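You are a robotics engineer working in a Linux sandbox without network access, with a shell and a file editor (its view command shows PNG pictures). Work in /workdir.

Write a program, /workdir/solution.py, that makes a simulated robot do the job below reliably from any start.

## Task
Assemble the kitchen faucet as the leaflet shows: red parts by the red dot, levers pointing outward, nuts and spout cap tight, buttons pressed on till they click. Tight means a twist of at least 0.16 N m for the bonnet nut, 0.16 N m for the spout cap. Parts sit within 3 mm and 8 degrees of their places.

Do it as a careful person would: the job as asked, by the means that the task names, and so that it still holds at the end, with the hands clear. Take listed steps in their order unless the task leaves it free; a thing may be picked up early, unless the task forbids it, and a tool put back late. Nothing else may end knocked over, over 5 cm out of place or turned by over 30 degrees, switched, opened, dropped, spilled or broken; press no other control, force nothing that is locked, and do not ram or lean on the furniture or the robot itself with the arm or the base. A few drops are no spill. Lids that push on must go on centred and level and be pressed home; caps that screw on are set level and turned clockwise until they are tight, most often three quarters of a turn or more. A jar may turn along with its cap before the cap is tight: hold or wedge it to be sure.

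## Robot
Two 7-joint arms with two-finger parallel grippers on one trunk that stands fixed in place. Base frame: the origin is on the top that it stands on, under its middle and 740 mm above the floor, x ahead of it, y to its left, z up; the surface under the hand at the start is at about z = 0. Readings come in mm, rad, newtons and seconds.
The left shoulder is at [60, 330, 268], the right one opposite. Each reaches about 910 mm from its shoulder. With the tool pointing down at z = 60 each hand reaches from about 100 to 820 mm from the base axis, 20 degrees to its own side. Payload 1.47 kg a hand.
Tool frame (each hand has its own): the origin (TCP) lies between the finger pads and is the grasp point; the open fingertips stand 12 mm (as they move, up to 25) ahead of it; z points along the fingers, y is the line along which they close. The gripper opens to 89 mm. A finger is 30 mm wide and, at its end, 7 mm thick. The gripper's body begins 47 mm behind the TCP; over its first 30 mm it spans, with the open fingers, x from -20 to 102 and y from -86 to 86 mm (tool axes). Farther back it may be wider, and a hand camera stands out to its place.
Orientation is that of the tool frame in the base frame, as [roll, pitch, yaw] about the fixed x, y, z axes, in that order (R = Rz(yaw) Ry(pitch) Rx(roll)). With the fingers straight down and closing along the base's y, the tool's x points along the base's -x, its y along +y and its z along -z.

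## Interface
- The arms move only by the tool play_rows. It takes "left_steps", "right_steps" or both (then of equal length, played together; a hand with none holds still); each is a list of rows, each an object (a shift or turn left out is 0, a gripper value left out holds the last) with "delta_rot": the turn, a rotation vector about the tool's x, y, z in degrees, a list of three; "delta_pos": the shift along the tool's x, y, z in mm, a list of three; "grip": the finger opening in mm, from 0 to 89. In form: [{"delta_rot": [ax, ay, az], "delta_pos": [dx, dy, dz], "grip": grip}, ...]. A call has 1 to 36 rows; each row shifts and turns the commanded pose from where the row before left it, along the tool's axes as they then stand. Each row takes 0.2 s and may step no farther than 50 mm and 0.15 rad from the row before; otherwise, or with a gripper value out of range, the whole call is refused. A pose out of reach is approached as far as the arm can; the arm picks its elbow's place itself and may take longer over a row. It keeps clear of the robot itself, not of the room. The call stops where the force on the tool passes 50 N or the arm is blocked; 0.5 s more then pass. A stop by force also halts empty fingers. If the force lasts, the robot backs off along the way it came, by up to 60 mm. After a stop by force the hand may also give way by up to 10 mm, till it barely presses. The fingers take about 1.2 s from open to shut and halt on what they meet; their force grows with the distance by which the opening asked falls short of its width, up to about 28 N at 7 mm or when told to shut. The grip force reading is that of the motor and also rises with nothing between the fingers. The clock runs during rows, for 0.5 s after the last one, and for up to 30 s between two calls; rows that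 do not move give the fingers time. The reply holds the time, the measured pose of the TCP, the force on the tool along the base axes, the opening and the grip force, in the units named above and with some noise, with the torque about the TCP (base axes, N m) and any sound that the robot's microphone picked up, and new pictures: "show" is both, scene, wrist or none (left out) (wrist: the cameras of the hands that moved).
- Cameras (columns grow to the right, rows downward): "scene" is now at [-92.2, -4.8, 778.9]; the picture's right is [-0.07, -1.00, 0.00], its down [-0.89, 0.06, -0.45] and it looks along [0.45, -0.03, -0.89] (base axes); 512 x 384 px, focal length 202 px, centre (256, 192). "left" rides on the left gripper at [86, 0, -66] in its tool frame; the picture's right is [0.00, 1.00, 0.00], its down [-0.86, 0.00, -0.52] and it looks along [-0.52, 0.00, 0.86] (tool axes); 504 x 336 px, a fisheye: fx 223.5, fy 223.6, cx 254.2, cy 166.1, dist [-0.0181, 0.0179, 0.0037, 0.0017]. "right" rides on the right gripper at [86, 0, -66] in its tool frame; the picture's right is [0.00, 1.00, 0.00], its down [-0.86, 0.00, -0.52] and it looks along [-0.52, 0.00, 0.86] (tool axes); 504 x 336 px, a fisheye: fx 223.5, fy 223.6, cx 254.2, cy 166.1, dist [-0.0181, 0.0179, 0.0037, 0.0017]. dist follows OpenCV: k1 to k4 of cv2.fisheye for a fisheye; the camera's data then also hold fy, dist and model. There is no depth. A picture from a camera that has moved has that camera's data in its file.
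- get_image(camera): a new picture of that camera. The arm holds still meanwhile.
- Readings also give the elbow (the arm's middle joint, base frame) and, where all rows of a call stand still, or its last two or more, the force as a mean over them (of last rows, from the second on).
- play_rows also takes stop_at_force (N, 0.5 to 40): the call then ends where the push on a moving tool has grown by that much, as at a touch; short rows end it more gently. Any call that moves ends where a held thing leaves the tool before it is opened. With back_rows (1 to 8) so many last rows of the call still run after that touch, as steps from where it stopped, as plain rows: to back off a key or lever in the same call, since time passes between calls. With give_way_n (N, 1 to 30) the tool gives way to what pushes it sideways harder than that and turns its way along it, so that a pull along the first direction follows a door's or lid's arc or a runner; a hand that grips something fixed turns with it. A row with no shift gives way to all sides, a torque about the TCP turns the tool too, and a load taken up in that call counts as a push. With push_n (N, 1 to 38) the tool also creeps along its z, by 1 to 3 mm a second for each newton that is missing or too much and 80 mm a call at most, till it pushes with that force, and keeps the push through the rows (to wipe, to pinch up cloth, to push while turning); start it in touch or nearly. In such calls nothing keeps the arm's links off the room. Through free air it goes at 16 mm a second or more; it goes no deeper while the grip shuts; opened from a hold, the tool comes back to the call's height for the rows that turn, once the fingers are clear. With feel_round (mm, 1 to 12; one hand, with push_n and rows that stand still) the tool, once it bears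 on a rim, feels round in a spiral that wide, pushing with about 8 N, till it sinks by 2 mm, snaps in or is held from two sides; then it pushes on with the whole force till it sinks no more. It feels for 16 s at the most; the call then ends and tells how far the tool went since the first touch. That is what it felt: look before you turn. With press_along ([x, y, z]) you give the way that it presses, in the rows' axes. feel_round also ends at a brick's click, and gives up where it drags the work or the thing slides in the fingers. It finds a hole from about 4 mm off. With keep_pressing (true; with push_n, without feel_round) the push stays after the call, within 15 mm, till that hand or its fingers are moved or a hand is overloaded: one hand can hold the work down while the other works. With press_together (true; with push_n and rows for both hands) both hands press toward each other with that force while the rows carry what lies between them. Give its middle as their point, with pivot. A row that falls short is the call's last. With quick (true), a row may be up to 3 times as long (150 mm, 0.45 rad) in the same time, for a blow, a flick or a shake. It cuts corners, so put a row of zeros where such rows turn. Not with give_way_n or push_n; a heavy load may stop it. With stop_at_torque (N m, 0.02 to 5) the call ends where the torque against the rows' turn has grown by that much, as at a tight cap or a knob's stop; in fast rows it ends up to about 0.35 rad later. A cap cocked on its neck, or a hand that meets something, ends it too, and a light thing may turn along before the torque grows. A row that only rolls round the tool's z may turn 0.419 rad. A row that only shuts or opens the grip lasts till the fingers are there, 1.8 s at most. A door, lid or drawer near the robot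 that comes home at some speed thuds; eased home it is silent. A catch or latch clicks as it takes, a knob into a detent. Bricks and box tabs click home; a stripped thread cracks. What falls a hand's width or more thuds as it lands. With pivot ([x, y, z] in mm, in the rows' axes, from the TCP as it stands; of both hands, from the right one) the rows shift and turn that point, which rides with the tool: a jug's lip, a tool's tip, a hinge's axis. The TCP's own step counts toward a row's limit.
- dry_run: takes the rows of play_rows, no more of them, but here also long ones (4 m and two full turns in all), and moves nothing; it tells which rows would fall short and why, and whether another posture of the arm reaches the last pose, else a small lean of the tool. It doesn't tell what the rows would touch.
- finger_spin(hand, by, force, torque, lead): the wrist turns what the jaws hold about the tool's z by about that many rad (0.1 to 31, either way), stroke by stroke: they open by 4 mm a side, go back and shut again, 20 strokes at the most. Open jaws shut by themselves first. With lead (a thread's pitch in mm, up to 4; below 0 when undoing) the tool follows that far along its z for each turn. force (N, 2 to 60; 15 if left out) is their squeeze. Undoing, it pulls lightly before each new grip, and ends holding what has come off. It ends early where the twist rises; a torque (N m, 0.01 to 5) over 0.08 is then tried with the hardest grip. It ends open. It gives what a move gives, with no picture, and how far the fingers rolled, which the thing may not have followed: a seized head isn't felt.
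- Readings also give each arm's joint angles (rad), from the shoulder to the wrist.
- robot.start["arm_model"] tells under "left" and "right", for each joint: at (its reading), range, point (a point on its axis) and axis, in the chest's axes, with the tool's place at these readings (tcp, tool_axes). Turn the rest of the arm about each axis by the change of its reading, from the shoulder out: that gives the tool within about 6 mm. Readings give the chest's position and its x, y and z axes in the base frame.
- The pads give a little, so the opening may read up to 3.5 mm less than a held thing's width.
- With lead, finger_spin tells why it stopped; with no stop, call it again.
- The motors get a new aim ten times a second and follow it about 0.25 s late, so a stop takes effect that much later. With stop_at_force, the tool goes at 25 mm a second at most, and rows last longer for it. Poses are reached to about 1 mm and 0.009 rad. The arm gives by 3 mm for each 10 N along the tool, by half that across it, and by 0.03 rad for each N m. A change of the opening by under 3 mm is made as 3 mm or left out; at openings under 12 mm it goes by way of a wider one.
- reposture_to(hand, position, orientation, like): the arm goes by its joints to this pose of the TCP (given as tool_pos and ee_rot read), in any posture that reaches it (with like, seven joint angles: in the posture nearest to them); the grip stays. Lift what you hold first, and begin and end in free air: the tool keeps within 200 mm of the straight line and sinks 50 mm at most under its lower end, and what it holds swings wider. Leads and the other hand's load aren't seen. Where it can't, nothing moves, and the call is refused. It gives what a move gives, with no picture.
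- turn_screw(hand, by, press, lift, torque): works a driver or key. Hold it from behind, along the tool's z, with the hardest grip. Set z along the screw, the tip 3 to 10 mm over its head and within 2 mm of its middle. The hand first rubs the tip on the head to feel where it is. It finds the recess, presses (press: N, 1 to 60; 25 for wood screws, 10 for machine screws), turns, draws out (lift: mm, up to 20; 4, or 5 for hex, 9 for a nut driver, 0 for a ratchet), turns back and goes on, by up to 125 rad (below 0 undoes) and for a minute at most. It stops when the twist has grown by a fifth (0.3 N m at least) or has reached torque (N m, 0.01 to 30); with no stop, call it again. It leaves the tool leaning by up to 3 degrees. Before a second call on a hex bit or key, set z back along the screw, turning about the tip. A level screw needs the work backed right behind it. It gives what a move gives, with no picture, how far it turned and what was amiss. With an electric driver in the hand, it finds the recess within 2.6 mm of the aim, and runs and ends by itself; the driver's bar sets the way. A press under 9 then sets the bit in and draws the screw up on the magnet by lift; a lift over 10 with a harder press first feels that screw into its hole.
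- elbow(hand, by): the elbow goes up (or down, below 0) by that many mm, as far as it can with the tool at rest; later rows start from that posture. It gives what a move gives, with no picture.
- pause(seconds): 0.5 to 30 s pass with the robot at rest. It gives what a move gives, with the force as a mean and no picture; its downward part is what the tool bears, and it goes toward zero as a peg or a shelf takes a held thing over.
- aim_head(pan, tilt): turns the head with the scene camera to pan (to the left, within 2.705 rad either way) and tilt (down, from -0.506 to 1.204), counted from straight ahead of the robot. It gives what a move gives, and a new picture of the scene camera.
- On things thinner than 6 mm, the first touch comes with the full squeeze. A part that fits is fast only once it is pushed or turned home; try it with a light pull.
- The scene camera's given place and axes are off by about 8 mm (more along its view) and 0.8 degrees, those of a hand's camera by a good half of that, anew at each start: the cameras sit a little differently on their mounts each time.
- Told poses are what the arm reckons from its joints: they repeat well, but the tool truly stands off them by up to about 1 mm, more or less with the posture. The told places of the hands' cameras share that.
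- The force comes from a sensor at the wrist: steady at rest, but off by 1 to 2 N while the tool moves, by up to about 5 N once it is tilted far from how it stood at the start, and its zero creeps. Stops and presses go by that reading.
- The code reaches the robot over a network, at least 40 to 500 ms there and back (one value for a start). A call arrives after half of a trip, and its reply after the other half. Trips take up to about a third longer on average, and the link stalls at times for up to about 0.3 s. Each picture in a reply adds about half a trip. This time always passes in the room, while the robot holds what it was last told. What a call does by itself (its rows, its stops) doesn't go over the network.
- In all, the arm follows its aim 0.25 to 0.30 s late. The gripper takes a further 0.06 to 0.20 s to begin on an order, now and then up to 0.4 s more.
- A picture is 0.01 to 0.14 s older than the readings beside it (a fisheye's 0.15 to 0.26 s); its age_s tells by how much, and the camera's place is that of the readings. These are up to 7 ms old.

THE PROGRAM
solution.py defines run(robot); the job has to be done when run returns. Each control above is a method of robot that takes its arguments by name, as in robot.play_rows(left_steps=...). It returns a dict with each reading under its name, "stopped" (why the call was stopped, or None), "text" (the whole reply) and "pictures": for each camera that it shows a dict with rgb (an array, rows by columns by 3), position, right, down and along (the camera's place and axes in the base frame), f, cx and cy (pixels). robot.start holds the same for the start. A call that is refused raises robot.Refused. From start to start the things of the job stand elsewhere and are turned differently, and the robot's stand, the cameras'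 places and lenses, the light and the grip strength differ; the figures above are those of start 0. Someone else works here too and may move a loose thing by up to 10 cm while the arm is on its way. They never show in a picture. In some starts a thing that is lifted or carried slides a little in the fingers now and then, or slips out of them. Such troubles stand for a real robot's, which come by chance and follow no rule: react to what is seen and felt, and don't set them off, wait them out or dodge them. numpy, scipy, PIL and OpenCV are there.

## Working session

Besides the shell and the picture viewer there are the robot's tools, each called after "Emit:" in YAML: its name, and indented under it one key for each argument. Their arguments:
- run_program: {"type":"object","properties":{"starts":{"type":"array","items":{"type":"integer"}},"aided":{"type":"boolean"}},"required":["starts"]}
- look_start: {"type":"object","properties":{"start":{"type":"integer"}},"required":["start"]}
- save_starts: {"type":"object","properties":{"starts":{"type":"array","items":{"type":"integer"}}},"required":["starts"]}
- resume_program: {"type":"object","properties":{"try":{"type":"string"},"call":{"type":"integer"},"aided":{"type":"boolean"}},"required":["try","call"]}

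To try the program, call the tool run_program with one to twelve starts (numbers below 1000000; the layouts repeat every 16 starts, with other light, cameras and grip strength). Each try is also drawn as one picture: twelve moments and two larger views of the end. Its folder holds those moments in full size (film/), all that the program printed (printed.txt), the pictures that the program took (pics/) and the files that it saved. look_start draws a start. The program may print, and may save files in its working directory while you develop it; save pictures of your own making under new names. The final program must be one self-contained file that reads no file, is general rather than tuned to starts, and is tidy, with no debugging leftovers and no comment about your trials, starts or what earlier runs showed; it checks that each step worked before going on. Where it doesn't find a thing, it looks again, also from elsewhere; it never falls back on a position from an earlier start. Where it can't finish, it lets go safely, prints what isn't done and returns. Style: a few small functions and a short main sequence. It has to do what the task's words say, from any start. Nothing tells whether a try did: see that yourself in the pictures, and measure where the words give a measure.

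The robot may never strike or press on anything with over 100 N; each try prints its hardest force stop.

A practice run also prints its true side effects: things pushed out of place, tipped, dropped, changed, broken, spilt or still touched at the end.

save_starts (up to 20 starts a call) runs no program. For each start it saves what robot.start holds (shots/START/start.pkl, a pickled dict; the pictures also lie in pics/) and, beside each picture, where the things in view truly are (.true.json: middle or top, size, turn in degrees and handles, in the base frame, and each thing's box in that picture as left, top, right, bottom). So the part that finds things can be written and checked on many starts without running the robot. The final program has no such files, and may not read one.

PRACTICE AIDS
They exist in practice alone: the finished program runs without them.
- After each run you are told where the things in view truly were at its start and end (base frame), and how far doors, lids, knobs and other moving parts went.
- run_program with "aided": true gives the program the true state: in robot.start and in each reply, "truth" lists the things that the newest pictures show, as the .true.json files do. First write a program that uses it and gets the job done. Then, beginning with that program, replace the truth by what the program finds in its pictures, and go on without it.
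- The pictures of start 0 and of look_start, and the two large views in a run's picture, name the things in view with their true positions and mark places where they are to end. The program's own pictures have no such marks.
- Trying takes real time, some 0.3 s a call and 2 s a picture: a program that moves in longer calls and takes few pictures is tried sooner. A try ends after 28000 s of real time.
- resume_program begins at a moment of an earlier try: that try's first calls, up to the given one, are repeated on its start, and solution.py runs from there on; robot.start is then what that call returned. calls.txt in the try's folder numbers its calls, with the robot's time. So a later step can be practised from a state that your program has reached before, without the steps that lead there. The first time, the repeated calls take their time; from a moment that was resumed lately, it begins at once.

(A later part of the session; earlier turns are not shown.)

```bash
cd /workdir/dev; cat p4_find.py p5_arm.py
```

```text
# ---------------------------------------------------------------- finding things


class Overhead:
    """The edges of many pictures, laid onto level planes over a patch of the table."""
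    CELL, RISE, LEVELS, RAYS = 2.0, 4.0, 40, 200

    def __init__(self, views, low, high, blind=()):
        self.low, size = np.array(low), np.int32((np.subtract(high, low)) / self.CELL)
        total = np.zeros((self.LEVELS, size[1], size[0], 3), np.float32)
        rays = np.dstack([*np.meshgrid(*[np.arange(-300, 301) / self.RAYS] * 2), -np.ones((601, 601))])
        for view in views:
            eye = view.camera[:3, 3]
            uv = view.project(shift(*eye), rays)
            weight = view.covers(uv) * (sample(view.mask(blind), uv) == 0) / norm(rays, axis=2) ** 3
            layer = np.float32(np.dstack([grain_of(slope_of(sample(view.rgb, uv))), np.ones((601, 601))]) * weight[..., None])
            for level, plane in enumerate(total):
                zoom = self.RAYS / max(eye[2] - level * self.RISE, 30)
                warp = np.c_[np.eye(2) * zoom * self.CELL, (self.low - eye[:2]) * zoom + 300]
                plane += cv2.warpAffine(layer, warp, size, flags=cv2.INTER_LINEAR | cv2.WARP_INVERSE_MAP)
        self.grain = np.array([np.int8(125 * np.array([a, b]) / (weight + 0.15)) for a, b, weight in map(cv2.split, total)])

    def match(self, edges, rest):
        """How well the edges of a thing, turned as in rest, fit at each cell."""
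        point, along = apply(rest, edges[:, 0]), edges[:, 1] @ rest[:3, :3].T
        score = np.zeros(self.grain.shape[2:], np.float32)
        rows, columns = score.shape
        cells = np.int32(np.round(point / [self.CELL, self.CELL, self.RISE]))
        for (i, j, level), angle in zip(cells, 2 * np.arctan2(along[:, 1], along[:, 0])):
            a, b = self.grain[max(level, 0), :, max(j, 0):rows + j, max(i, 0):columns + i]
            part = cv2.addWeighted(a, np.cos(angle), b, np.sin(angle), 0, dtype=cv2.CV_32F)
            score[max(-j, 0):rows - j, max(-i, 0):columns - i] -= part
        return score / (125 * len(edges) + 1)

    def peaks(self, shape, rests, count=40):
        """The best places for shape as (score, pose); the rests are one pose, turned about the vertical."""
        edges = shape.outline(inv(rests[0])[:3] @ [20, 30, 3000, 1])
        level, height = abs(edges[:, 1] @ rests[0][2, :3]) < 0.9, apply(rests[0], edges[:, 0])[:, 2]
        edges = edges[level & (height < self.RISE * (self.LEVELS - 1))]
        best, which = np.zeros(self.grain.shape[2:], np.float32), np.zeros(self.grain.shape[2:], int)
        for index, rest in enumerate(rests):
            score = self.match(edges[::len(edges) // 120 + 1], rest)
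            which[score > best] = index
            best = np.maximum(best, score)
        cells = np.argwhere((best == cv2.dilate(best, np.ones((13, 13)))) & (best > 0.05))
        cells = sorted(map(tuple, cells), key=lambda cell: -best[cell])[:count]
        return [(best[c], shift(*self.low + np.multiply(c[::-1], self.CELL)) @ rests[which[c]]) for c in cells]


def nearest_views(views, point, count):
    """The closest views in which the fingers leave the point free."""
    free = [v for v in views if v.covers(v.project(shift(*point), np.zeros((1, 3))))[0]
            and not hidden(v.camera[:3, 3], point[None], v.fingers)[0]]
    return sorted(free, key=lambda v: norm(v.camera[:3, 3] - point))[:count]


def marks(shape, T, views, others=()):
    """How well each point on the outline of shape at T shows in the views: 1 at best, about 0 by chance."""
    return np.concatenate([[]] + [agreement(v, T, v.outline(shape, T, others)).ravel() for v in views])


def merit(shape, T, views, others=()):
    points = marks(shape, T, views, others)
    return points.sum() / (len(points) + 10)


def hues(rgb):
    """Which of the colours, given relative to the table's grey, count as each named colour."""
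    warm, yellow = -np.diff(np.log(rgb + 0.15)).T
    plain = (abs(warm) < 0.22) & (abs(yellow) < 0.28)
    return {'red': warm > 0.42, 'blue': yellow < -0.15, 'steel': plain, 'white': plain & (rgb.min(1) > 1.25),
            'brass': (yellow > 0.22) & (warm < 0.7) | (rgb.min(1) > 2.2)}


def tint(shape, T, views, others=()):
    """The share of the shape's faces that show in their own colour, for the colour that shows least."""
    middle = shape.faces.mean(1)
    normal = unit(np.cross(shape.faces[:, 1] - shape.faces[:, 0], shape.faces[:, 2] - shape.faces[:, 0]))
    seen, right = np.zeros((2, len(middle)))
    for view in views:
        eye = (inv(T) @ view.camera)[:3, 3]
        uv, size = view.project(T, middle), shape.area * (normal * unit(eye - middle)).sum(1)
        cover = np.concatenate([shape.faces] + [apply(inv(T), f) for f in (view.fingers, *others)])
        size *= (size > 0) * view.covers(uv) * ~hidden(eye, middle + 0.2 * normal, cover)
        seen += size
        for colour, shows in hues(sample(view.rgb, uv) / view.grey).items():
            right += size * shows * (shape.colours == colour)
    return min(right[shape.colours == c].sum() / (seen[shape.colours == c].sum() + 1)
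               for c in set(shape.colours) - {''})


def calibrate(views, faucet):
    """Corrects the views' camera mounts by the faucet's looks; returns the faucet's pose."""
    views = [view for view in views if len(view.outline(FAUCET, faucet)) > 150]
    mounts = list({id(view.mount): view.mount for view in views}.values())

    def correction(x, mount):
        index = 3 + 6 * [m is mount for m in mounts].index(True)
        return twist(x[index:index + 6] * [3, 3, 3, 0.5, 0.5, 0.5])

    def placed(x):
        return faucet @ shift(*3 * x[:2]) @ turn(z=x[2])

    def pose_in(x, view):
        return view.camera @ inv(view.camera @ correction(x, view.mount)) @ placed(x)

    x = adjust(FAUCET, views, pose_in, 3 + 6 * len(mounts), reaches=(5, 4, 3, 2, 1.5))
    for mount in mounts:
        mount[:] = mount @ correction(x, mount)
    return placed(x)
# ---------------------------------------------------------------- the arms

DOWN = turn(y=180)


class Trouble(Exception):
    """A step did not go as it should."""


class Hopeless(Trouble):
    """A trouble that trying again will not mend."""


def line(a, b, step=40.0):
    """Poses on the straight way from a to b."""
    move = untwist(inv(a) @ b)
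    count = int(max(norm(move[:3]) / step, norm(move[3:]) / min(step / 2, 8))) + 1
    return [a @ twist(move * (i + 1) / count) for i in range(count)]


class Arm:
    """One arm with its hand and camera; load is the part in its fingers, and held that part's pose in the tool frame."""

    def __init__(self, robot, side):
        self.robot, self.side, self.outward = robot, side, 1 if side == 'left' else -1
        self.base = shift(60, 330 * self.outward)
        self.mount, self.bias = np.eye(4), np.zeros(3)
        self.load, self.held, self.held_gap, self.shut, self.snapped = None, None, 0.0, False, False
        self.read(robot.start)

    def read(self, reply):
        """Takes in a reply. The camera's data tell the pose more exactly than the tool's reading does."""
        self.reply, self.gap = reply, reply[self.side + '_finger_gap']
        place = np.array(reply[self.side + '_tool_pos'])
        if self.side in reply['pictures']:
            self.view = View(reply['pictures'][self.side], self.mount, self.gap)
            self.bias = self.view.tool[:3, 3] - place
        self.pose = shift(*place + self.bias)
        self.pose[:3, :3] = Rotation.from_euler('xyz', reply[self.side + '_ee_rot']).as_matrix()

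    def call(self, name, **options):
        """Calls the robot; tells whether nothing stopped the arm."""
        self.read(getattr(self.robot, name)(**options))
        self.snapped |= 'heard: snap' in self.reply['text']
        if self.load:
            self.load.pose = self.pose @ self.held
            if self.gap < max(self.held_gap / 2, self.held_gap - 7):
                part, self.load = self.load, None
                raise Trouble(f'the {part.kind.name} has slipped out')
        return not self.reply['stopped']

    def rows(self, poses, **more):
        moves = [untwist(inv(a) @ b).tolist() for a, b in zip([self.pose] + poses, poses)]
        return [dict(delta_pos=move[:3], delta_rot=move[3:], **more) for move in moves]

    def play(self, poses, grip=None, **options):
        """Goes through the poses; tells whether nothing stopped the arm."""
        rows = self.rows(poses) if grip is None else self.rows(poses, grip=float(grip))
        self.shut = self.shut if grip is None else grip == 0
        return all(self.call('play_rows', **{self.side + '_steps': rows[i:i + 36]}, **options)
                   for i in range(0, len(rows), 36))

    def reaches(self, poses):
        rows = self.rows(poses[::-(len(poses) // 36 + 1)][::-1])
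        return 'every row is in reach' in self.robot.dry_run(**{self.side + '_steps': rows})['text']

    def move(self, goal, step=40.0, **options):
        return self.play(line(self.pose, goal, step), **options)

    def grip(self, opening):
        self.play([self.pose], grip=min(opening, 89))

    def release(self):
        self.load = None
        if self.shut:
            self.grip(self.gap + 14.5)

    def look(self):
        self.play([self.pose], show='wrist')
        return self.view

    def miss(self, goal):
        return norm(goal[:3, 3] - self.pose[:3, 3])

    def boxes(self, opening):
        """Boxes in the tool frame that enclose the hand and its load."""
        if not self.load:
            return hand_boxes(opening)
        points = apply(self.held, self.load.shape.points)
        return np.concatenate([hand_boxes(opening), [(points.min(0), points.max(0))]])

    def polar(self, T):
        """A tool pose about the shoulder: bearing, radius, height, lean (two numbers) and the wrist's roll."""
        place = T[:3, 3] - self.base[:3, 3]
        R = turn(z=-heading(place)) @ T
        lean = unit(np.cross([0, 0, -1], R[:3, 2])) * lean_of(-R[:3, 2])
        roll = heading((turn(*-lean) @ R @ DOWN)[:, 0]) % 360
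        return np.array([heading(place), norm(place[:2]), place[2], lean[0], lean[1], roll])

    def unpolar(self, bearing, radius, height, lean_x, lean_y, roll):
        return self.base @ turn(z=bearing) @ shift(radius, 0, height) @ turn(lean_x, lean_y) @ turn(z=roll) @ DOWN

    def arc(self, a, b, step=40.0):
        """Poses from a, near the present pose, to b: round the shoulder, and within the wrist's range."""
        a, b = self.polar(a), self.polar(b)
        a[5] += 360 * round((180 + self.outward * np.degrees(self.reply[self.side + '_joint angles'][6]) - a[5]) / 360)
        d = b - a
        length = norm([np.radians(d[0]) * max(a[1], b[1]), d[1], d[2]])
        angle = abs(d[0] + d[5]) + norm(d[3:5]) + np.radians(max(norm(a[3:5]), norm(b[3:5]))) * abs(d[0])
        count = int(max(length / step, angle / min(step / 2, 8))) + 1
        return [self.unpolar(*a + d * (i + 1) / count) for i in range(count)]

    def strain(self, T):
        """How awkward a tool pose is for this arm: 0 at best, infinite if it is surely out of reach."""
        _, _, _, lean_x, lean_y, roll = self.polar(T)
        wrist = place_of(T, [0, 0, -230]) - self.base[:3, 3]
        radius, lean = norm(wrist[:2]), np.hypot(lean_x, lean_y)
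        apart = norm(wrist[:2] + [0, 2 * self.base[1, 3]])
        if abs(roll - 180) > 145 or not 215 < radius < 690 or lean > 62 or abs(heading(wrist)) > 115 or apart < 215:
            return np.inf
        return (max(0, 260 - radius) / 8 + max(0, radius - 520) / 30 + ((roll - 180) / 90) ** 2 + lean / 10
                + max(0, -self.outward * heading(wrist) - 60) / 10 + max(0, 320 - apart) / 10)


# ---------------------------------------------------------------- room for the hand


def hand_boxes(gap):
    """Boxes (lowest corner, highest corner) that enclose the hand, in the tool frame."""
    y, tip = gap / 2, fingertip(gap)
    finger = [((-15.5, y, tip - 8), (15.5, y + 7.5, tip)), ((-17, y, tip - 45), (17, y + 13, tip - 8)),
              ((-18, y, -36), (18, y + 30, -19)), ((-20, y, -85), (20, 56 + 0.36 * gap, -32))]
    body = [((-22, -52, -75), (22, 52, -47)), ((-37, -52, -165), (37, 52, -70)), ((-48, -48, -300), (48, 48, -160)),
            ((72, -15, -102), (111, 15, -64)), ((30, -10, -130), (90, 10, -85)), ((-57, -16, -124), (-30, 16, -78))]
    return np.array(finger + [((a[0], -b[1], a[2]), (b[0], -a[1], b[2])) for a, b in finger] + body)


def hover(tool, gap):
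    """The pose behind a grasp from which the hand looks at a part and goes in."""
    return tool @ shift(z=-max(45, 70 - place_of(tool, [0, 0, fingertip(gap)])[2]))


def lowest(T, boxes):
    """The height of the lowest corner of the boxes, with the tool at T."""
    return (boxes * T[2, :3]).min(1).sum(1).min() + T[2, 3]


def clearance(T, boxes, points, most=30):
    """The distance from the boxes, with the tool at T, to the nearest point, if that is less than most."""
    local, (low, high) = np.float32(inv(T)[:3, :3] @ points.T + inv(T)[:3, 3:]), np.float32(boxes).swapaxes(0, 1)[..., None]
    local = local.compress(((local > low.min(0) - most) & (local < high.max(0) + most)).all(0), 1)
    gaps = np.maximum(np.maximum(low - local, local - high), 0)
    return np.sqrt(np.einsum('bxn,bxn->bn', gaps, gaps).min(initial=most ** 2))


def route(arm, goal, boxes, points):
    """The lowest way up, across and down to the goal that keeps off the points; None if there is none."""
    ends = [clearance(T, boxes, points) for T in (arm.pose, goal)]
    refusals = 0
    for height in np.arange(max(arm.pose[2, 3], goal[2, 3]), 480, 25):
        a, b = (shift(z=height - T[2, 3]) @ T for T in (arm.pose, goal))
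        legs = zip((line(arm.pose, a, 15), arm.arc(a, b, 15), line(b, goal, 15)),
                   (min(ends[0], 10) - 2, 15, min(ends[1], 10) - 2), (-9, 65, -9))
        if all(lowest(T, boxes) > floor and clearance(T, boxes, points) >= room for leg, room, floor in legs for T in leg):
            way = line(arm.pose, a) + [a] + arm.arc(a, b) + [b] + line(b, goal)
            if arm.reaches(way):
                return way
            refusals += 1
            if refusals == 3:
                break
    return None
```

```bash
cd /workdir/dev; cat p6_bench.py
```

```text
# ---------------------------------------------------------------- the bench: what stands where

LOOKOUTS = (330, -55), (480, -30), (300, -5), (440, 5), (480, 35), (320, 35), (350, 62)
TABLE = (-20, -720), (720, 720)
FLOORS = 0, 13, 46.4, 62.3


class Thing:
    """Something on the table, with the views that it was found in."""

    def __init__(self, shape, pose, kind=None, views=()):
        self.shape, self.pose, self.kind, self.views = shape, pose, kind, list(views)

    @property
    def middle(self):
        return place_of(self.pose, self.shape.middle)

    @property
    def points(self):
        return apply(self.pose, self.shape.points)

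    @property
    def faces(self):
        return apply(self.pose, self.shape.faces)


class Bench:
    """The arms and all that is known about the table.

    todo: the steps still to be done.
    unsure: the parts that have been handled since they were last seen.
    hints: faint sightings of parts that are missing.
    tried, failures: the grasps that have been tried in the present step, and where they have left the parts.
    """

    def __init__(self, robot):
        self.robot, self.arms = robot, (Arm(robot, 'right'), Arm(robot, 'left'))
        self.trunk, self.faucet, self.red_side = Thing(TRUNK, np.eye(4)), None, 0
        self.fixtures, self.parts, self.views, self.surveys = [], [], [], 0
        self.todo, self.unsure, self.hints, self.tried, self.failures = list(STEPS), [], [], [], []

    def things(self, *but):
        return [t for t in (self.trunk, self.faucet, *self.fixtures, *self.parts) if t and t not in but]

    def points(self, *but):
        return np.concatenate([t.points for t in self.things(*but)])

    def faces(self, near, *but):
        """The triangles of the things that may hide what lies at a point."""
        return [t.faces for t in self.things(*but) if norm(t.points[:, :2] - near[:2], axis=1).min() < 150]

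    def seat(self, kind, side=0):
        """Where a part belongs, in the faucet's frame."""
        side *= self.red_side
        return shift(0, side * SOCKET_Y, kind.seated) @ turn(z={SPOUT: 180, LEVER: 90 * side}.get(kind, 0))

    def missing(self):
        """A kind for each part that is still needed and has not been found."""
        kinds = [kind for kind, _ in self.todo]
        for part in self.parts:
            kinds.remove(part.kind)
        return kinds

    def travel(self, arm, goal, opening=None):
        """Takes the hand to the goal with the other arm out of the way; tells whether there was a way."""
        self.clear_way_for(arm)
        way = route(arm, goal, arm.boxes(max(arm.gap, opening or 0)), self.points())
        if way and not (arm.play(way, grip=opening) and arm.miss(goal) < 15):
            raise Trouble(f'the {arm.side} arm did not get there: {arm.reply["stopped"]}')
        return bool(way)

    def clear_way_for(self, arm):
        self.park(self.arms[arm is self.arms[0]])

    def park(self, arm):
        goal = arm.unpolar(85 * arm.outward, 370, 340, 0, 0, 180)
        if arm.miss(goal) > 30:
            way = route(arm, goal, arm.boxes(arm.gap), self.points())
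            arm.play(way or line(arm.pose, shift(z=60) @ arm.pose) + arm.arc(shift(z=60) @ arm.pose, goal))

    def overlook(self, arm, bearing, radius, height, yaw=0):
        """Takes a picture straight down from a place given about the shoulder; tells whether the hand got there."""
        eye = arm.base @ turn(z=bearing) @ shift(radius, 0, height) @ turn(z=180 + yaw)
        there = self.travel(arm, eye @ turn(y=20) @ DOWN @ shift(*-MOUNT[:3, 3]), opening=89)
        if there:
            self.views.append(arm.look())
        return there

    def survey(self):
        """Pictures of the whole table, from other places each time."""
        self.views, aside = [], (0, -1, 1)[self.surveys % 3]
        self.surveys += 1
        for arm, (radius, bearing) in product(self.arms, LOOKOUTS):
            self.overlook(arm, -arm.outward * (bearing + 12 * aside), radius, 350, 35 * aside)

    def peek(self, arm, point, height, roll):
        """Takes a picture with the hand over a point; tells whether it could get there."""
        bearing, radius = arm.polar(shift(*point))[:2]
        T = arm.unpolar(bearing, np.clip(radius, 240, 650), height, 0, 0, roll)
        there = arm.strain(T) < np.inf and clearance(T, hand_boxes(89), self.points()) > 20 and self.travel(arm, T, 89)
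        if there:
            self.views.append(arm.look())
        return there

    def look_around(self, point):
        """Pictures of one place from close by: from above and from three sides."""
        self.views, spot = [], shift(*point)
        arms = sorted(self.arms, key=lambda arm: abs(arm.polar(spot)[1] - 400))
        any(self.overlook(arm, arm.polar(spot)[0], np.clip(arm.polar(spot)[1], 260, 560), 290) for arm in arms)
        for roll in 70, 180, 290:
            any(self.peek(arm, point, height, roll) for arm in arms for height in (130, 175, 220))

    def rate(self, thing):
        """The merit and the tint of a thing in its views."""
        others = self.faces(thing.middle, thing)
        return np.array([judge(thing.shape, thing.pose, thing.views, others) for judge in (merit, tint)])

    def evidence(self, thing):
        """How much in its views speaks for a thing; one that stands upright is a little more likely."""
        points = marks(thing.shape, thing.pose, thing.views, self.faces(thing.middle, thing))
        return (points - 0.25).sum() * (1.07 if lean_of(thing.pose[:3, 2]) < 5 else 1) / max(len(thing.views), 3)

    def matched(self, thing):
        """The pose near its present one in which a thing fits its views best; if it lies, also turned by quarters."""
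        shape, T, middle, views = thing.shape, thing.pose, thing.middle, thing.views
        others = self.faces(middle, thing)
        if thing.kind is SPOUT:
            return refine(shape, T, views, [3, 3, 3, 6, 6, 4], others=others)
        if T[2, 3] < 1 and lean_of(T[:3, 2]) < 1:
            return refine(shape, T, views, [3, 3, 0, 0, 0, 3], others=others)
        poses = [shift(*middle) @ turn(z=yaw) @ shift(*-middle) @ T for yaw in range(0, 360, 90 if abs(T[2, 2]) < 0.9 else 360)]
        poses = [seek(shape, T, views, [2, 2, 1.5, 4, 4, 6], others=others) for T in poses]
        return max(poses, key=lambda T: (marks(shape, T, views, others) - 0.25).sum())

    def sightings(self, shape, peaks, least, tries, kind=None, seat=None):
        """The things of that shape that the views bear out at some of the peaks, the best first."""
        taken, bearers, checked = cKDTree(self.points(*self.fixtures)), cKDTree(self.points()), []
        for _, T in sorted(peaks, key=lambda peak: -peak[0]):
            points, middle = apply(T, shape.points[::5]), place_of(T, shape.middle)
            foot = points[:, 2].min()
            borne = foot < 5 or bearers.query(points[points[:, 2] < foot + 5])[0].min() < 7
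            free = np.mean(taken.query(points[points[:, 2] > foot + 5])[0] < 4) < 0.2
            seated = seat is not None and norm(T[:2, 3] - seat[:2, 3]) < 4 and foot > seat[2, 3] - 1
            if (borne and free or seated) and sum(norm(middle[:2] - t.middle[:2]) < 20 for t in checked) < 6:
                thing = Thing(shape, T, kind, nearest_views(self.views, middle, 5))
                if tint(shape, T, thing.views[:3]) > 0.6 * least[1]:
                    thing.pose = self.matched(thing)
                    checked.append(thing)
            if len(checked) == tries:
                break
        return sorted((thing for thing in checked if all(self.rate(thing) > least)), key=self.evidence, reverse=True)

    def find_faucet(self):
        """Finds the faucet, and by it how the cameras truly sit on the hands."""
        for _, T in Overhead(self.views, *TABLE).peaks(FAUCET, [turn(z=yaw) for yaw in range(-90, 90, 3)], 1):
            T = calibrate(self.views, T)
            if merit(FAUCET, T, nearest_views(self.views, T[:3, 3], 5)) > 0.45:
                self.faucet = Thing(FAUCET, T)
                return
        raise Trouble('the faucet is not to be seen')

    def study_faucet(self):
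        """Looks at the faucet closely with each hand: to calibrate the cameras finely, and to find the red dot."""
        for arm, (roll, y) in product(self.arms[::-1], ((60, 50), (140, -50), (220, 50), (300, -50))):
            self.peek(arm, place_of(self.faucet.pose, [0, y, 0]), 175, roll)
        pose = calibrate(self.views, self.faucet.pose)

        def redness(guess):
            dot = place_of(pose @ turn(z=guess[0]), np.multiply(DOT, [1, guess[1], 1]))
            rgb = np.array([sample(v.rgb, v.project(np.eye(4), dot[None]))[0] for v in nearest_views(self.views, dot, 5)])
            return np.median(rgb[:, 0] / (rgb[:, 1] + 10))

        yaw, self.red_side = max(product((0, 180), (1, -1)), key=redness)
        self.faucet.pose = pose @ turn(z=yaw)

    def find_fixtures(self):
        self.fixtures = []
        overhead = Overhead(self.views, *TABLE, blind=[self.faucet.faces, self.trunk.faces])
        for shape in LEAFLET, RACK, STAND:
            peaks = overhead.peaks(shape, [turn(z=yaw) for yaw in range(-44, 45, 2)])
            self.fixtures += self.sightings(shape, peaks, (0.4, 0.3), tries=5)[:1]

    def find_parts(self, wanted):
        """Brings the list of parts up to date with a survey; if the wanted kind is not upright, looks for it from close by."""
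        for part in list(self.parts):
            part.views = nearest_views(self.views, part.middle, 5)
            if self.rate(part)[0] < 0.75 * part.kind.least[0]:
                self.parts.remove(part)
        overhead = Overhead(self.views, *TABLE, blind=[t.faces for t in self.things(*self.parts) if t.shape not in (RACK, STAND)])
        for kind in sorted(self.missing(), key=lambda kind: (kind in CARTRIDGES.values(), kind is CAP, -kind.least[0])):
            rests = kind.rests(kind.upright, (0, 10) if kind is SPOUT else (0,))
            peaks = [peak for turns in rests for peak in overhead.peaks(kind.shape, turns)]
            self.parts += self.sightings(kind.shape, peaks, kind.least, 6 + 2 * len(rests), kind)[:1]
        if wanted in self.missing():
            any(self.search_near(wanted, point) for point in self.leads(wanted))

    def search(self, kind, groups, low, high, seat=None):
        """Even faint sightings of a part in a patch of the table, however it lies; each group of views is searched."""
        rests = kind.rests(kind.upright + kind.fallen, FLOORS) + kind.rests([np.eye(4)], np.arange(kind.seated, kind.gate, 10))
        found = []
        for views in groups:
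            overhead = Overhead(views, low, high, blind=[t.faces for t in self.things() if t.shape in (TRUNK, LEAFLET)])
            peaks = [peak for turns in rests for peak in overhead.peaks(kind.shape, turns, 15)]
            found += self.sightings(kind.shape, peaks, np.multiply(kind.least, (0.45, 0.8)), 18, kind, seat)
        return sorted(found, key=self.evidence, reverse=True)

    def leads(self, kind):
        """The likeliest few places of a part that the survey does not show clearly."""
        places = []
        for thing in self.search(kind, [self.views], *TABLE):
            if all(norm(thing.middle - place) > 90 for place in places):
                places.append(thing.middle)
        return places[:3]

    def search_near(self, kind, point, seat=None):
        """Looks for a part around a point; tells whether it clearly is there. What has often misled is not clear."""
        self.look_around(point)
        found = self.search(kind, [self.views[:1], self.views], point[:2] - 160, point[:2] + 160, seat)
        self.hints += found[:1]
        fresh = [thing for thing in found if sum(norm(thing.middle - place) < 8 for place in self.failures) < 3]
        clear = [thing for thing in fresh[:1] if self.rate(thing)[0] > 0.8 * kind.least[0]]
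        self.parts += clear
        return bool(clear)

    def locate(self, kind, seat):
        """The loose part of that kind that is nearest to the seat; first looks for whatever has got lost."""
        def of_kind(things):
            return [thing for thing in things if thing.kind is kind]

        self.hints, lost = [], False
        while self.unsure:
            part = self.unsure[-1]
            self.parts = [other for other in self.parts if other is not part]
            self.failures.append(part.middle)
            lost |= not self.search_near(part.kind, part.middle, seat if part.kind is kind else None)
            self.unsure.pop()
        for attempt in range(3):
            if lost and not attempt or not of_kind(self.parts):
                self.survey()
                self.find_fixtures()
                self.find_parts(kind)
            if not of_kind(self.parts):
                self.parts += sorted(of_kind(self.hints), key=self.evidence)[-1:]
        if not of_kind(self.parts):
            raise Hopeless(f'no {kind.name} is to be seen')
        return min(of_kind(self.parts), key=lambda part: norm(part.middle - seat[:3, 3]))
```

```bash
cd /workdir/dev; cat p7_take.py
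```

```text
# ---------------------------------------------------------------- taking a part

Grasp = namedtuple('Grasp', 'arm handle square grip opening')  # grip: the tool's pose in the part's frame


def seatings(kind, seat):
    """The poses in which a part of that kind sits right."""
    return [seat @ turn(z=yaw) for yaw in range(0, 360, kind.period or 15)]


def repeats(earlier, arm, tool):
    """How many of the earlier tool poses, each with its arm, are much like this one."""
    return sum(a is arm and norm(T[:2, 3] - tool[:2, 3]) < 40 and norm(untwist(inv(T) @ tool)[3:]) < 17 for a, T in earlier)


def effort(bench, part, seat, grasp):
    """What it costs to come at the part from that side, and to go on to the seat or to stand it up."""
    arm, kind, tool = grasp.arm, part.kind, part.pose @ grasp.grip
    cost = arm.strain(tool) + 10 * repeats(bench.tried, arm, tool)
    if grasp.square:
        return cost + min(20, *(arm.strain(T @ grasp.grip) for T in seatings(kind, seat)[::1 if kind.period else 3]))
    return cost + 25 + kind.handles.index(grasp.handle) + lean_of(-(kind.rest @ grasp.grip)[:3, 2]) / 5


def grips(kind, grasp):
    """The grasp's grip, shifted so that the pads get hold of the handle in various ways; each with a cost."""
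    (low, high), width = grasp.handle.band, grasp.handle.width
    x, _, z = apply(inv(grasp.grip) @ grasp.handle.at, np.linspace([0, 0, low], [0, 0, high], 10)).T
    for aside, depth in product(range(-18, 19, 3), z.max() + np.array([0] if grasp.square else range(-6, 9, 2))):
        contact = (high - low) * np.clip(np.minimum(14.5 - abs(x + aside), depth + 2 - z) / 4, 0, 1).mean()
        grip = grasp.grip @ shift(-aside, 0, depth - fingertip(width))
        if contact >= 3:
            drop = np.clip(1.5 - lowest(kind.rest @ grip, hand_boxes(width)), 0, 10)
            yield abs(aside) / (2 if grasp.square else 6) + max(0, 7 - contact) + drop, grip


def room_for(part, grip, width, points):
    """The room that the fingers have on their way in, and the best opening for it."""
    tool, found = part.pose @ grip, [(0, 0)]
    for opening in width + 9, min(width + 18, 89):
        boxes = hand_boxes(opening)
        boxes[:, 0, 2] -= 60
        if lowest(tool, boxes) < 1 or clearance(grip, boxes, part.shape.points, 1) < 0.2:
            continue
        room = clearance(tool, boxes, points, (opening - width) / 2)
        if room < 1.5:
            break
        found.append((clearance(shift(z=20) @ tool, boxes, points, room), opening))
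    return max(found)


def worked_out(bench, part, grasp):
    """The best grip of that direction for which there is room, as (cost, grasp); the cost is infinite if there is none."""
    width, points, best = grasp.handle.width, bench.points(part), (np.inf, None)
    points = points[norm(points - place_of(part.pose @ grasp.grip, [0, 0, -140]), axis=1) < 240]
    for cost, grip in sorted(grips(part.kind, grasp), key=lambda f: f[0]):
        if cost < best[0] and lowest(part.pose @ grip, hand_boxes(width)) > 1:
            room, opening = room_for(part, grip, width, points)
            cost += 1.5 * max(0, 7 - room)
            if room > 1.5 and cost < best[0] and clearance(grip, hand_boxes(width + 4), part.shape.points, 1) > 0.2:
                best = cost, grasp._replace(grip=grip, opening=opening)
    if best[1]:
        eye = (hover(part.pose @ best[1].grip, width) @ MOUNT)[:3, 3]
        faces = np.concatenate([part.faces[:0], *bench.faces(part.middle, part)])
        return best[0] + 8 * hidden(eye, part.points[::20], faces).mean(), best[1]
    return best


def grasps(bench, part, seat):
    """The ways to take the part, the best first. A square one holds it as it can be fitted."""
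    queue = []
    for handle in part.kind.handles:
        for yaw, lean, arm in product(handle.yaws, range(-180, 180, 10), bench.arms):
            grip = handle.at @ shift(z=np.mean(handle.band)) @ turn(z=yaw) @ turn(y=lean) @ DOWN
            if (part.pose @ grip)[2, 2] < -0.45:
                grasp = Grasp(arm, handle, lean == 0 and handle is part.kind.handles[0], grip, None)
                heappush(queue, (effort(bench, part, seat, grasp), len(queue), grasp))
    while queue and queue[0][0] < np.inf:
        cost, index, grasp = heappop(queue)
        if grasp.opening:
            yield grasp
        else:
            more, grasp = worked_out(bench, part, grasp)
            heappush(queue, (cost + more, index, grasp))


def approach(bench, part, seat):
    """Brings an open hand over the part; returns the grasp that it is set for."""
    refused = []
    for grasp in grasps(bench, part, seat):
        arm, tool = grasp.arm, part.pose @ grasp.grip
        over = hover(tool, grasp.handle.width)
        if len(refused) == 40:
            break
        if not repeats(refused, arm, tool):
            bench.clear_way_for(arm)
            if arm.reaches(arm.arc(arm.pose, shift(z=80) @ over) + [over, tool]) and bench.travel(arm, over, grasp.opening):
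                bench.tried.append((arm, tool))
                return grasp
            refused.append((arm, tool))
    raise Trouble(f'no way to take the {part.kind.name}')


def sight(bench, arm, part):
    """Looks at the part from close by, and corrects its pose; tells whether it was about where it was thought to be."""
    kind, T, view, others = part.kind, part.pose, arm.look(), bench.faces(part.middle, part)
    tilted = kind is SPOUT or lean_of(T[:3, 2]) > 10
    if tilted:
        part.views = [view] + part.views[:4]
        T = bench.matched(part)
    T = seek(kind.shape, T, [view], [3, 3, 0, 0, 0, 2 if tilted else 4 * (kind.period in (60, 360))], others=others)
    if kind.period == 180 and not tilted:
        yaws = np.arange(0, 180, 10)
        wave = [merit(kind.shape, T @ turn(z=yaw), [view], others) for yaw in yaws] @ np.exp(4j * np.radians(yaws))
        T = T @ turn(z=np.angle(wave, deg=True) / 4)
    if merit(kind.shape, T, [view], others) < 0.55 * kind.least[0] or tint(kind.shape, T, [view], others) < 0.7 * kind.least[1]:
        raise Trouble(f'the {kind.name} is not where it was')
    change, part.pose = untwist(inv(part.pose) @ T), T
    return norm(change[:3]) < 5 and norm(change[3:]) < 10


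def close_on(arm, kind, width, square=True):
    """Shuts the fingers; where they catch a part with flats by its corners, tries again a little further round."""
    start, way = arm.pose, np.sign(arm.polar(arm.pose)[5] - 180)
    arm.grip(0)
    for angle in (22, -22, 45) if square and kind.period in (60, 180) else ():
        if width + 1 < arm.gap < width * 1.15 + 4:
            arm.grip(width + 14)
            arm.move(start @ turn(z=way * angle))
            arm.grip(0)
    if abs(arm.gap - width + 1) > (2.8 if square else 5):
        raise Trouble(f'the fingers have no proper hold on the {kind.name}')


def take(bench, part, seat):
    """Shuts a hand on the part; returns the grasp."""
    bench.unsure.append(part)
    for _ in range(3):
        grasp = approach(bench, part, seat)
        if sight(bench, grasp.arm, part):
            break
        bench.tried.pop()
    arm, tool = grasp.arm, part.pose @ grasp.grip
    arm.move(hover(tool, grasp.handle.width) @ shift(z=12))
    for _ in range(3):
        if arm.miss(tool) > 1.5:
            arm.move(tool, 5, stop_at_force=8)
    if arm.miss(tool) > 3:
        raise Trouble(f'the fingers did not get round the {part.kind.name}')
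    off = (inv(arm.pose) @ tool)[:3, 3]
    close_on(arm, part.kind, grasp.handle.width, grasp.square)
    bench.parts.remove(part)
    arm.load, arm.held, arm.held_gap = part, shift(off[0], 0, off[2]) @ inv(grasp.grip), arm.gap
    return grasp


def check_hold(arm, view):
    """Corrects the held part's pose in the tool frame by a picture; it may have slid."""
    shape, T, yaw = arm.load.shape, view.tool @ arm.held, 1.5 * (arm.load.kind is LEVER)
    pinch = view.tool @ shift(z=fingertip(arm.gap) - 5)
    steady = refine(shape, T, [view], [0.8, 0.2, 0.2, 0, 0.5, yaw], pinch, reaches=(2.5, 2, 1.5))
    slid = seek(shape, T, [view], [5, 0, 5, 0, 6, yaw], pinch)
    arm.held = inv(view.tool) @ (slid if merit(shape, slid, [view]) > merit(shape, steady, [view]) + 0.07 else steady)


def lift(arm):
    """Raises the part that the hand has shut on, and sees how it is held."""
    up = shift(z=20) @ arm.pose
    arm.play(line(arm.pose, up, 15) + line(up, up @ shift(z=-25), 15))
    view, shape = arm.look(), arm.load.shape
    if arm.load.kind.period == 180:
        arm.held = max((arm.held, arm.held @ turn(z=90)), key=lambda T: merit(shape, view.tool @ T, [view]))
    check_hold(arm, view)


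def set_down_poses(arm):
    """Tool poses that stand the held part on the table at the origin, or come near to that; each with a cost."""
    upright = arm.load.kind.rest @ inv(arm.held)
    hinge = unit(np.cross(upright[:3, 2], [0, 0, -1]))
    for tilt in np.arange(0, lean_of(-upright[:3, 2]) + 1, 8):
        tool = resting(arm.load.shape, turn(*hinge * tilt) @ arm.load.kind.rest) @ inv(arm.held)
        drop = max(0, 1.5 - min(lowest(tool, hand_boxes(gap)) for gap in (arm.gap, arm.gap + 14)))
        if drop < 12 and lean_of(-tool[:3, 2]) < 62:
            yield tilt / 2 + drop, shift(z=drop) @ tool


def free_spots(bench, arm):
    """Tool poses that set the held part down within easy reach and clear of the finished faucet, the best first."""
    faucet, points, found = bench.faucet.pose, bench.points(), []
    around = cKDTree(np.concatenate([points, apply(faucet @ bench.seat(SPOUT), SPOUT.shape.points)])[:, :2])
    for cost, tool in islice(set_down_poses(arm), 3):
        for radius, bearing, yaw in product((280, 350, 420, 490), range(-60, 61, 10), range(0, 360, 30)):
            T = arm.base @ turn(z=bearing) @ shift(radius) @ turn(z=yaw) @ tool
            part = apply(T @ arm.held, arm.load.shape.points[::30])[:, :2]
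            room, away = around.query(part)[0].min(), abs(part - faucet[:2, 3]).max(0)
            if room > 40 and all(away < (260, 520)):
                found.append((cost + arm.strain(T) + max(0, 90 - room) / 4 + norm(away) / 100 + arm.miss(T) / 150, T))
    boxes = arm.boxes(arm.gap + 14)
    return (T for cost, T in sorted(found, key=lambda f: f[0]) if cost < np.inf and clearance(T, boxes, points) > 25)


def put_down(bench, arm):
    """Lowers the held part onto a free spot, or else where the hand is."""
    any(bench.travel(arm, shift(z=40) @ T) for T in islice(free_spots(bench, arm), 30))
    hand = min(lowest(arm.pose, hand_boxes(gap)) for gap in (arm.gap, arm.gap + 14))
    arm.move(shift(z=-min(arm.load.points[:, 2].min() + 2, hand - 1.5)) @ arm.pose, 3, stop_at_force=5)


def let_go(bench):
    """Empties the hands, and draws them back from a part that they were at."""
    for arm in bench.arms:
        if arm.load:
            put_down(bench, arm)
        if arm.load or bench.unsure and arm.pose[2, 3] < 200:
            arm.release()
            arm.move(hover(arm.pose, arm.gap), 15)


def obstacle(bench, part, seat):
    """A loose part that has to be moved first, because it hems the part in or the spout would stand over it."""
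    def best(thing):
        return next(grasps(bench, thing, seat), None)

    others = sorted((p for p in bench.parts if p is not part), key=lambda p: norm(p.middle - part.middle))
    if not best(part):
        others = [p for p in others if norm(p.middle - part.middle) < 150]
    elif part.kind is SPOUT:
        pose, part.pose = part.pose, seat
        others = [p for p in others if norm(p.middle - part.middle) < 250 and not getattr(best(p), 'square', False)]
        part.pose = pose
    else:
        return None
    return next(filter(best, others), None)
```

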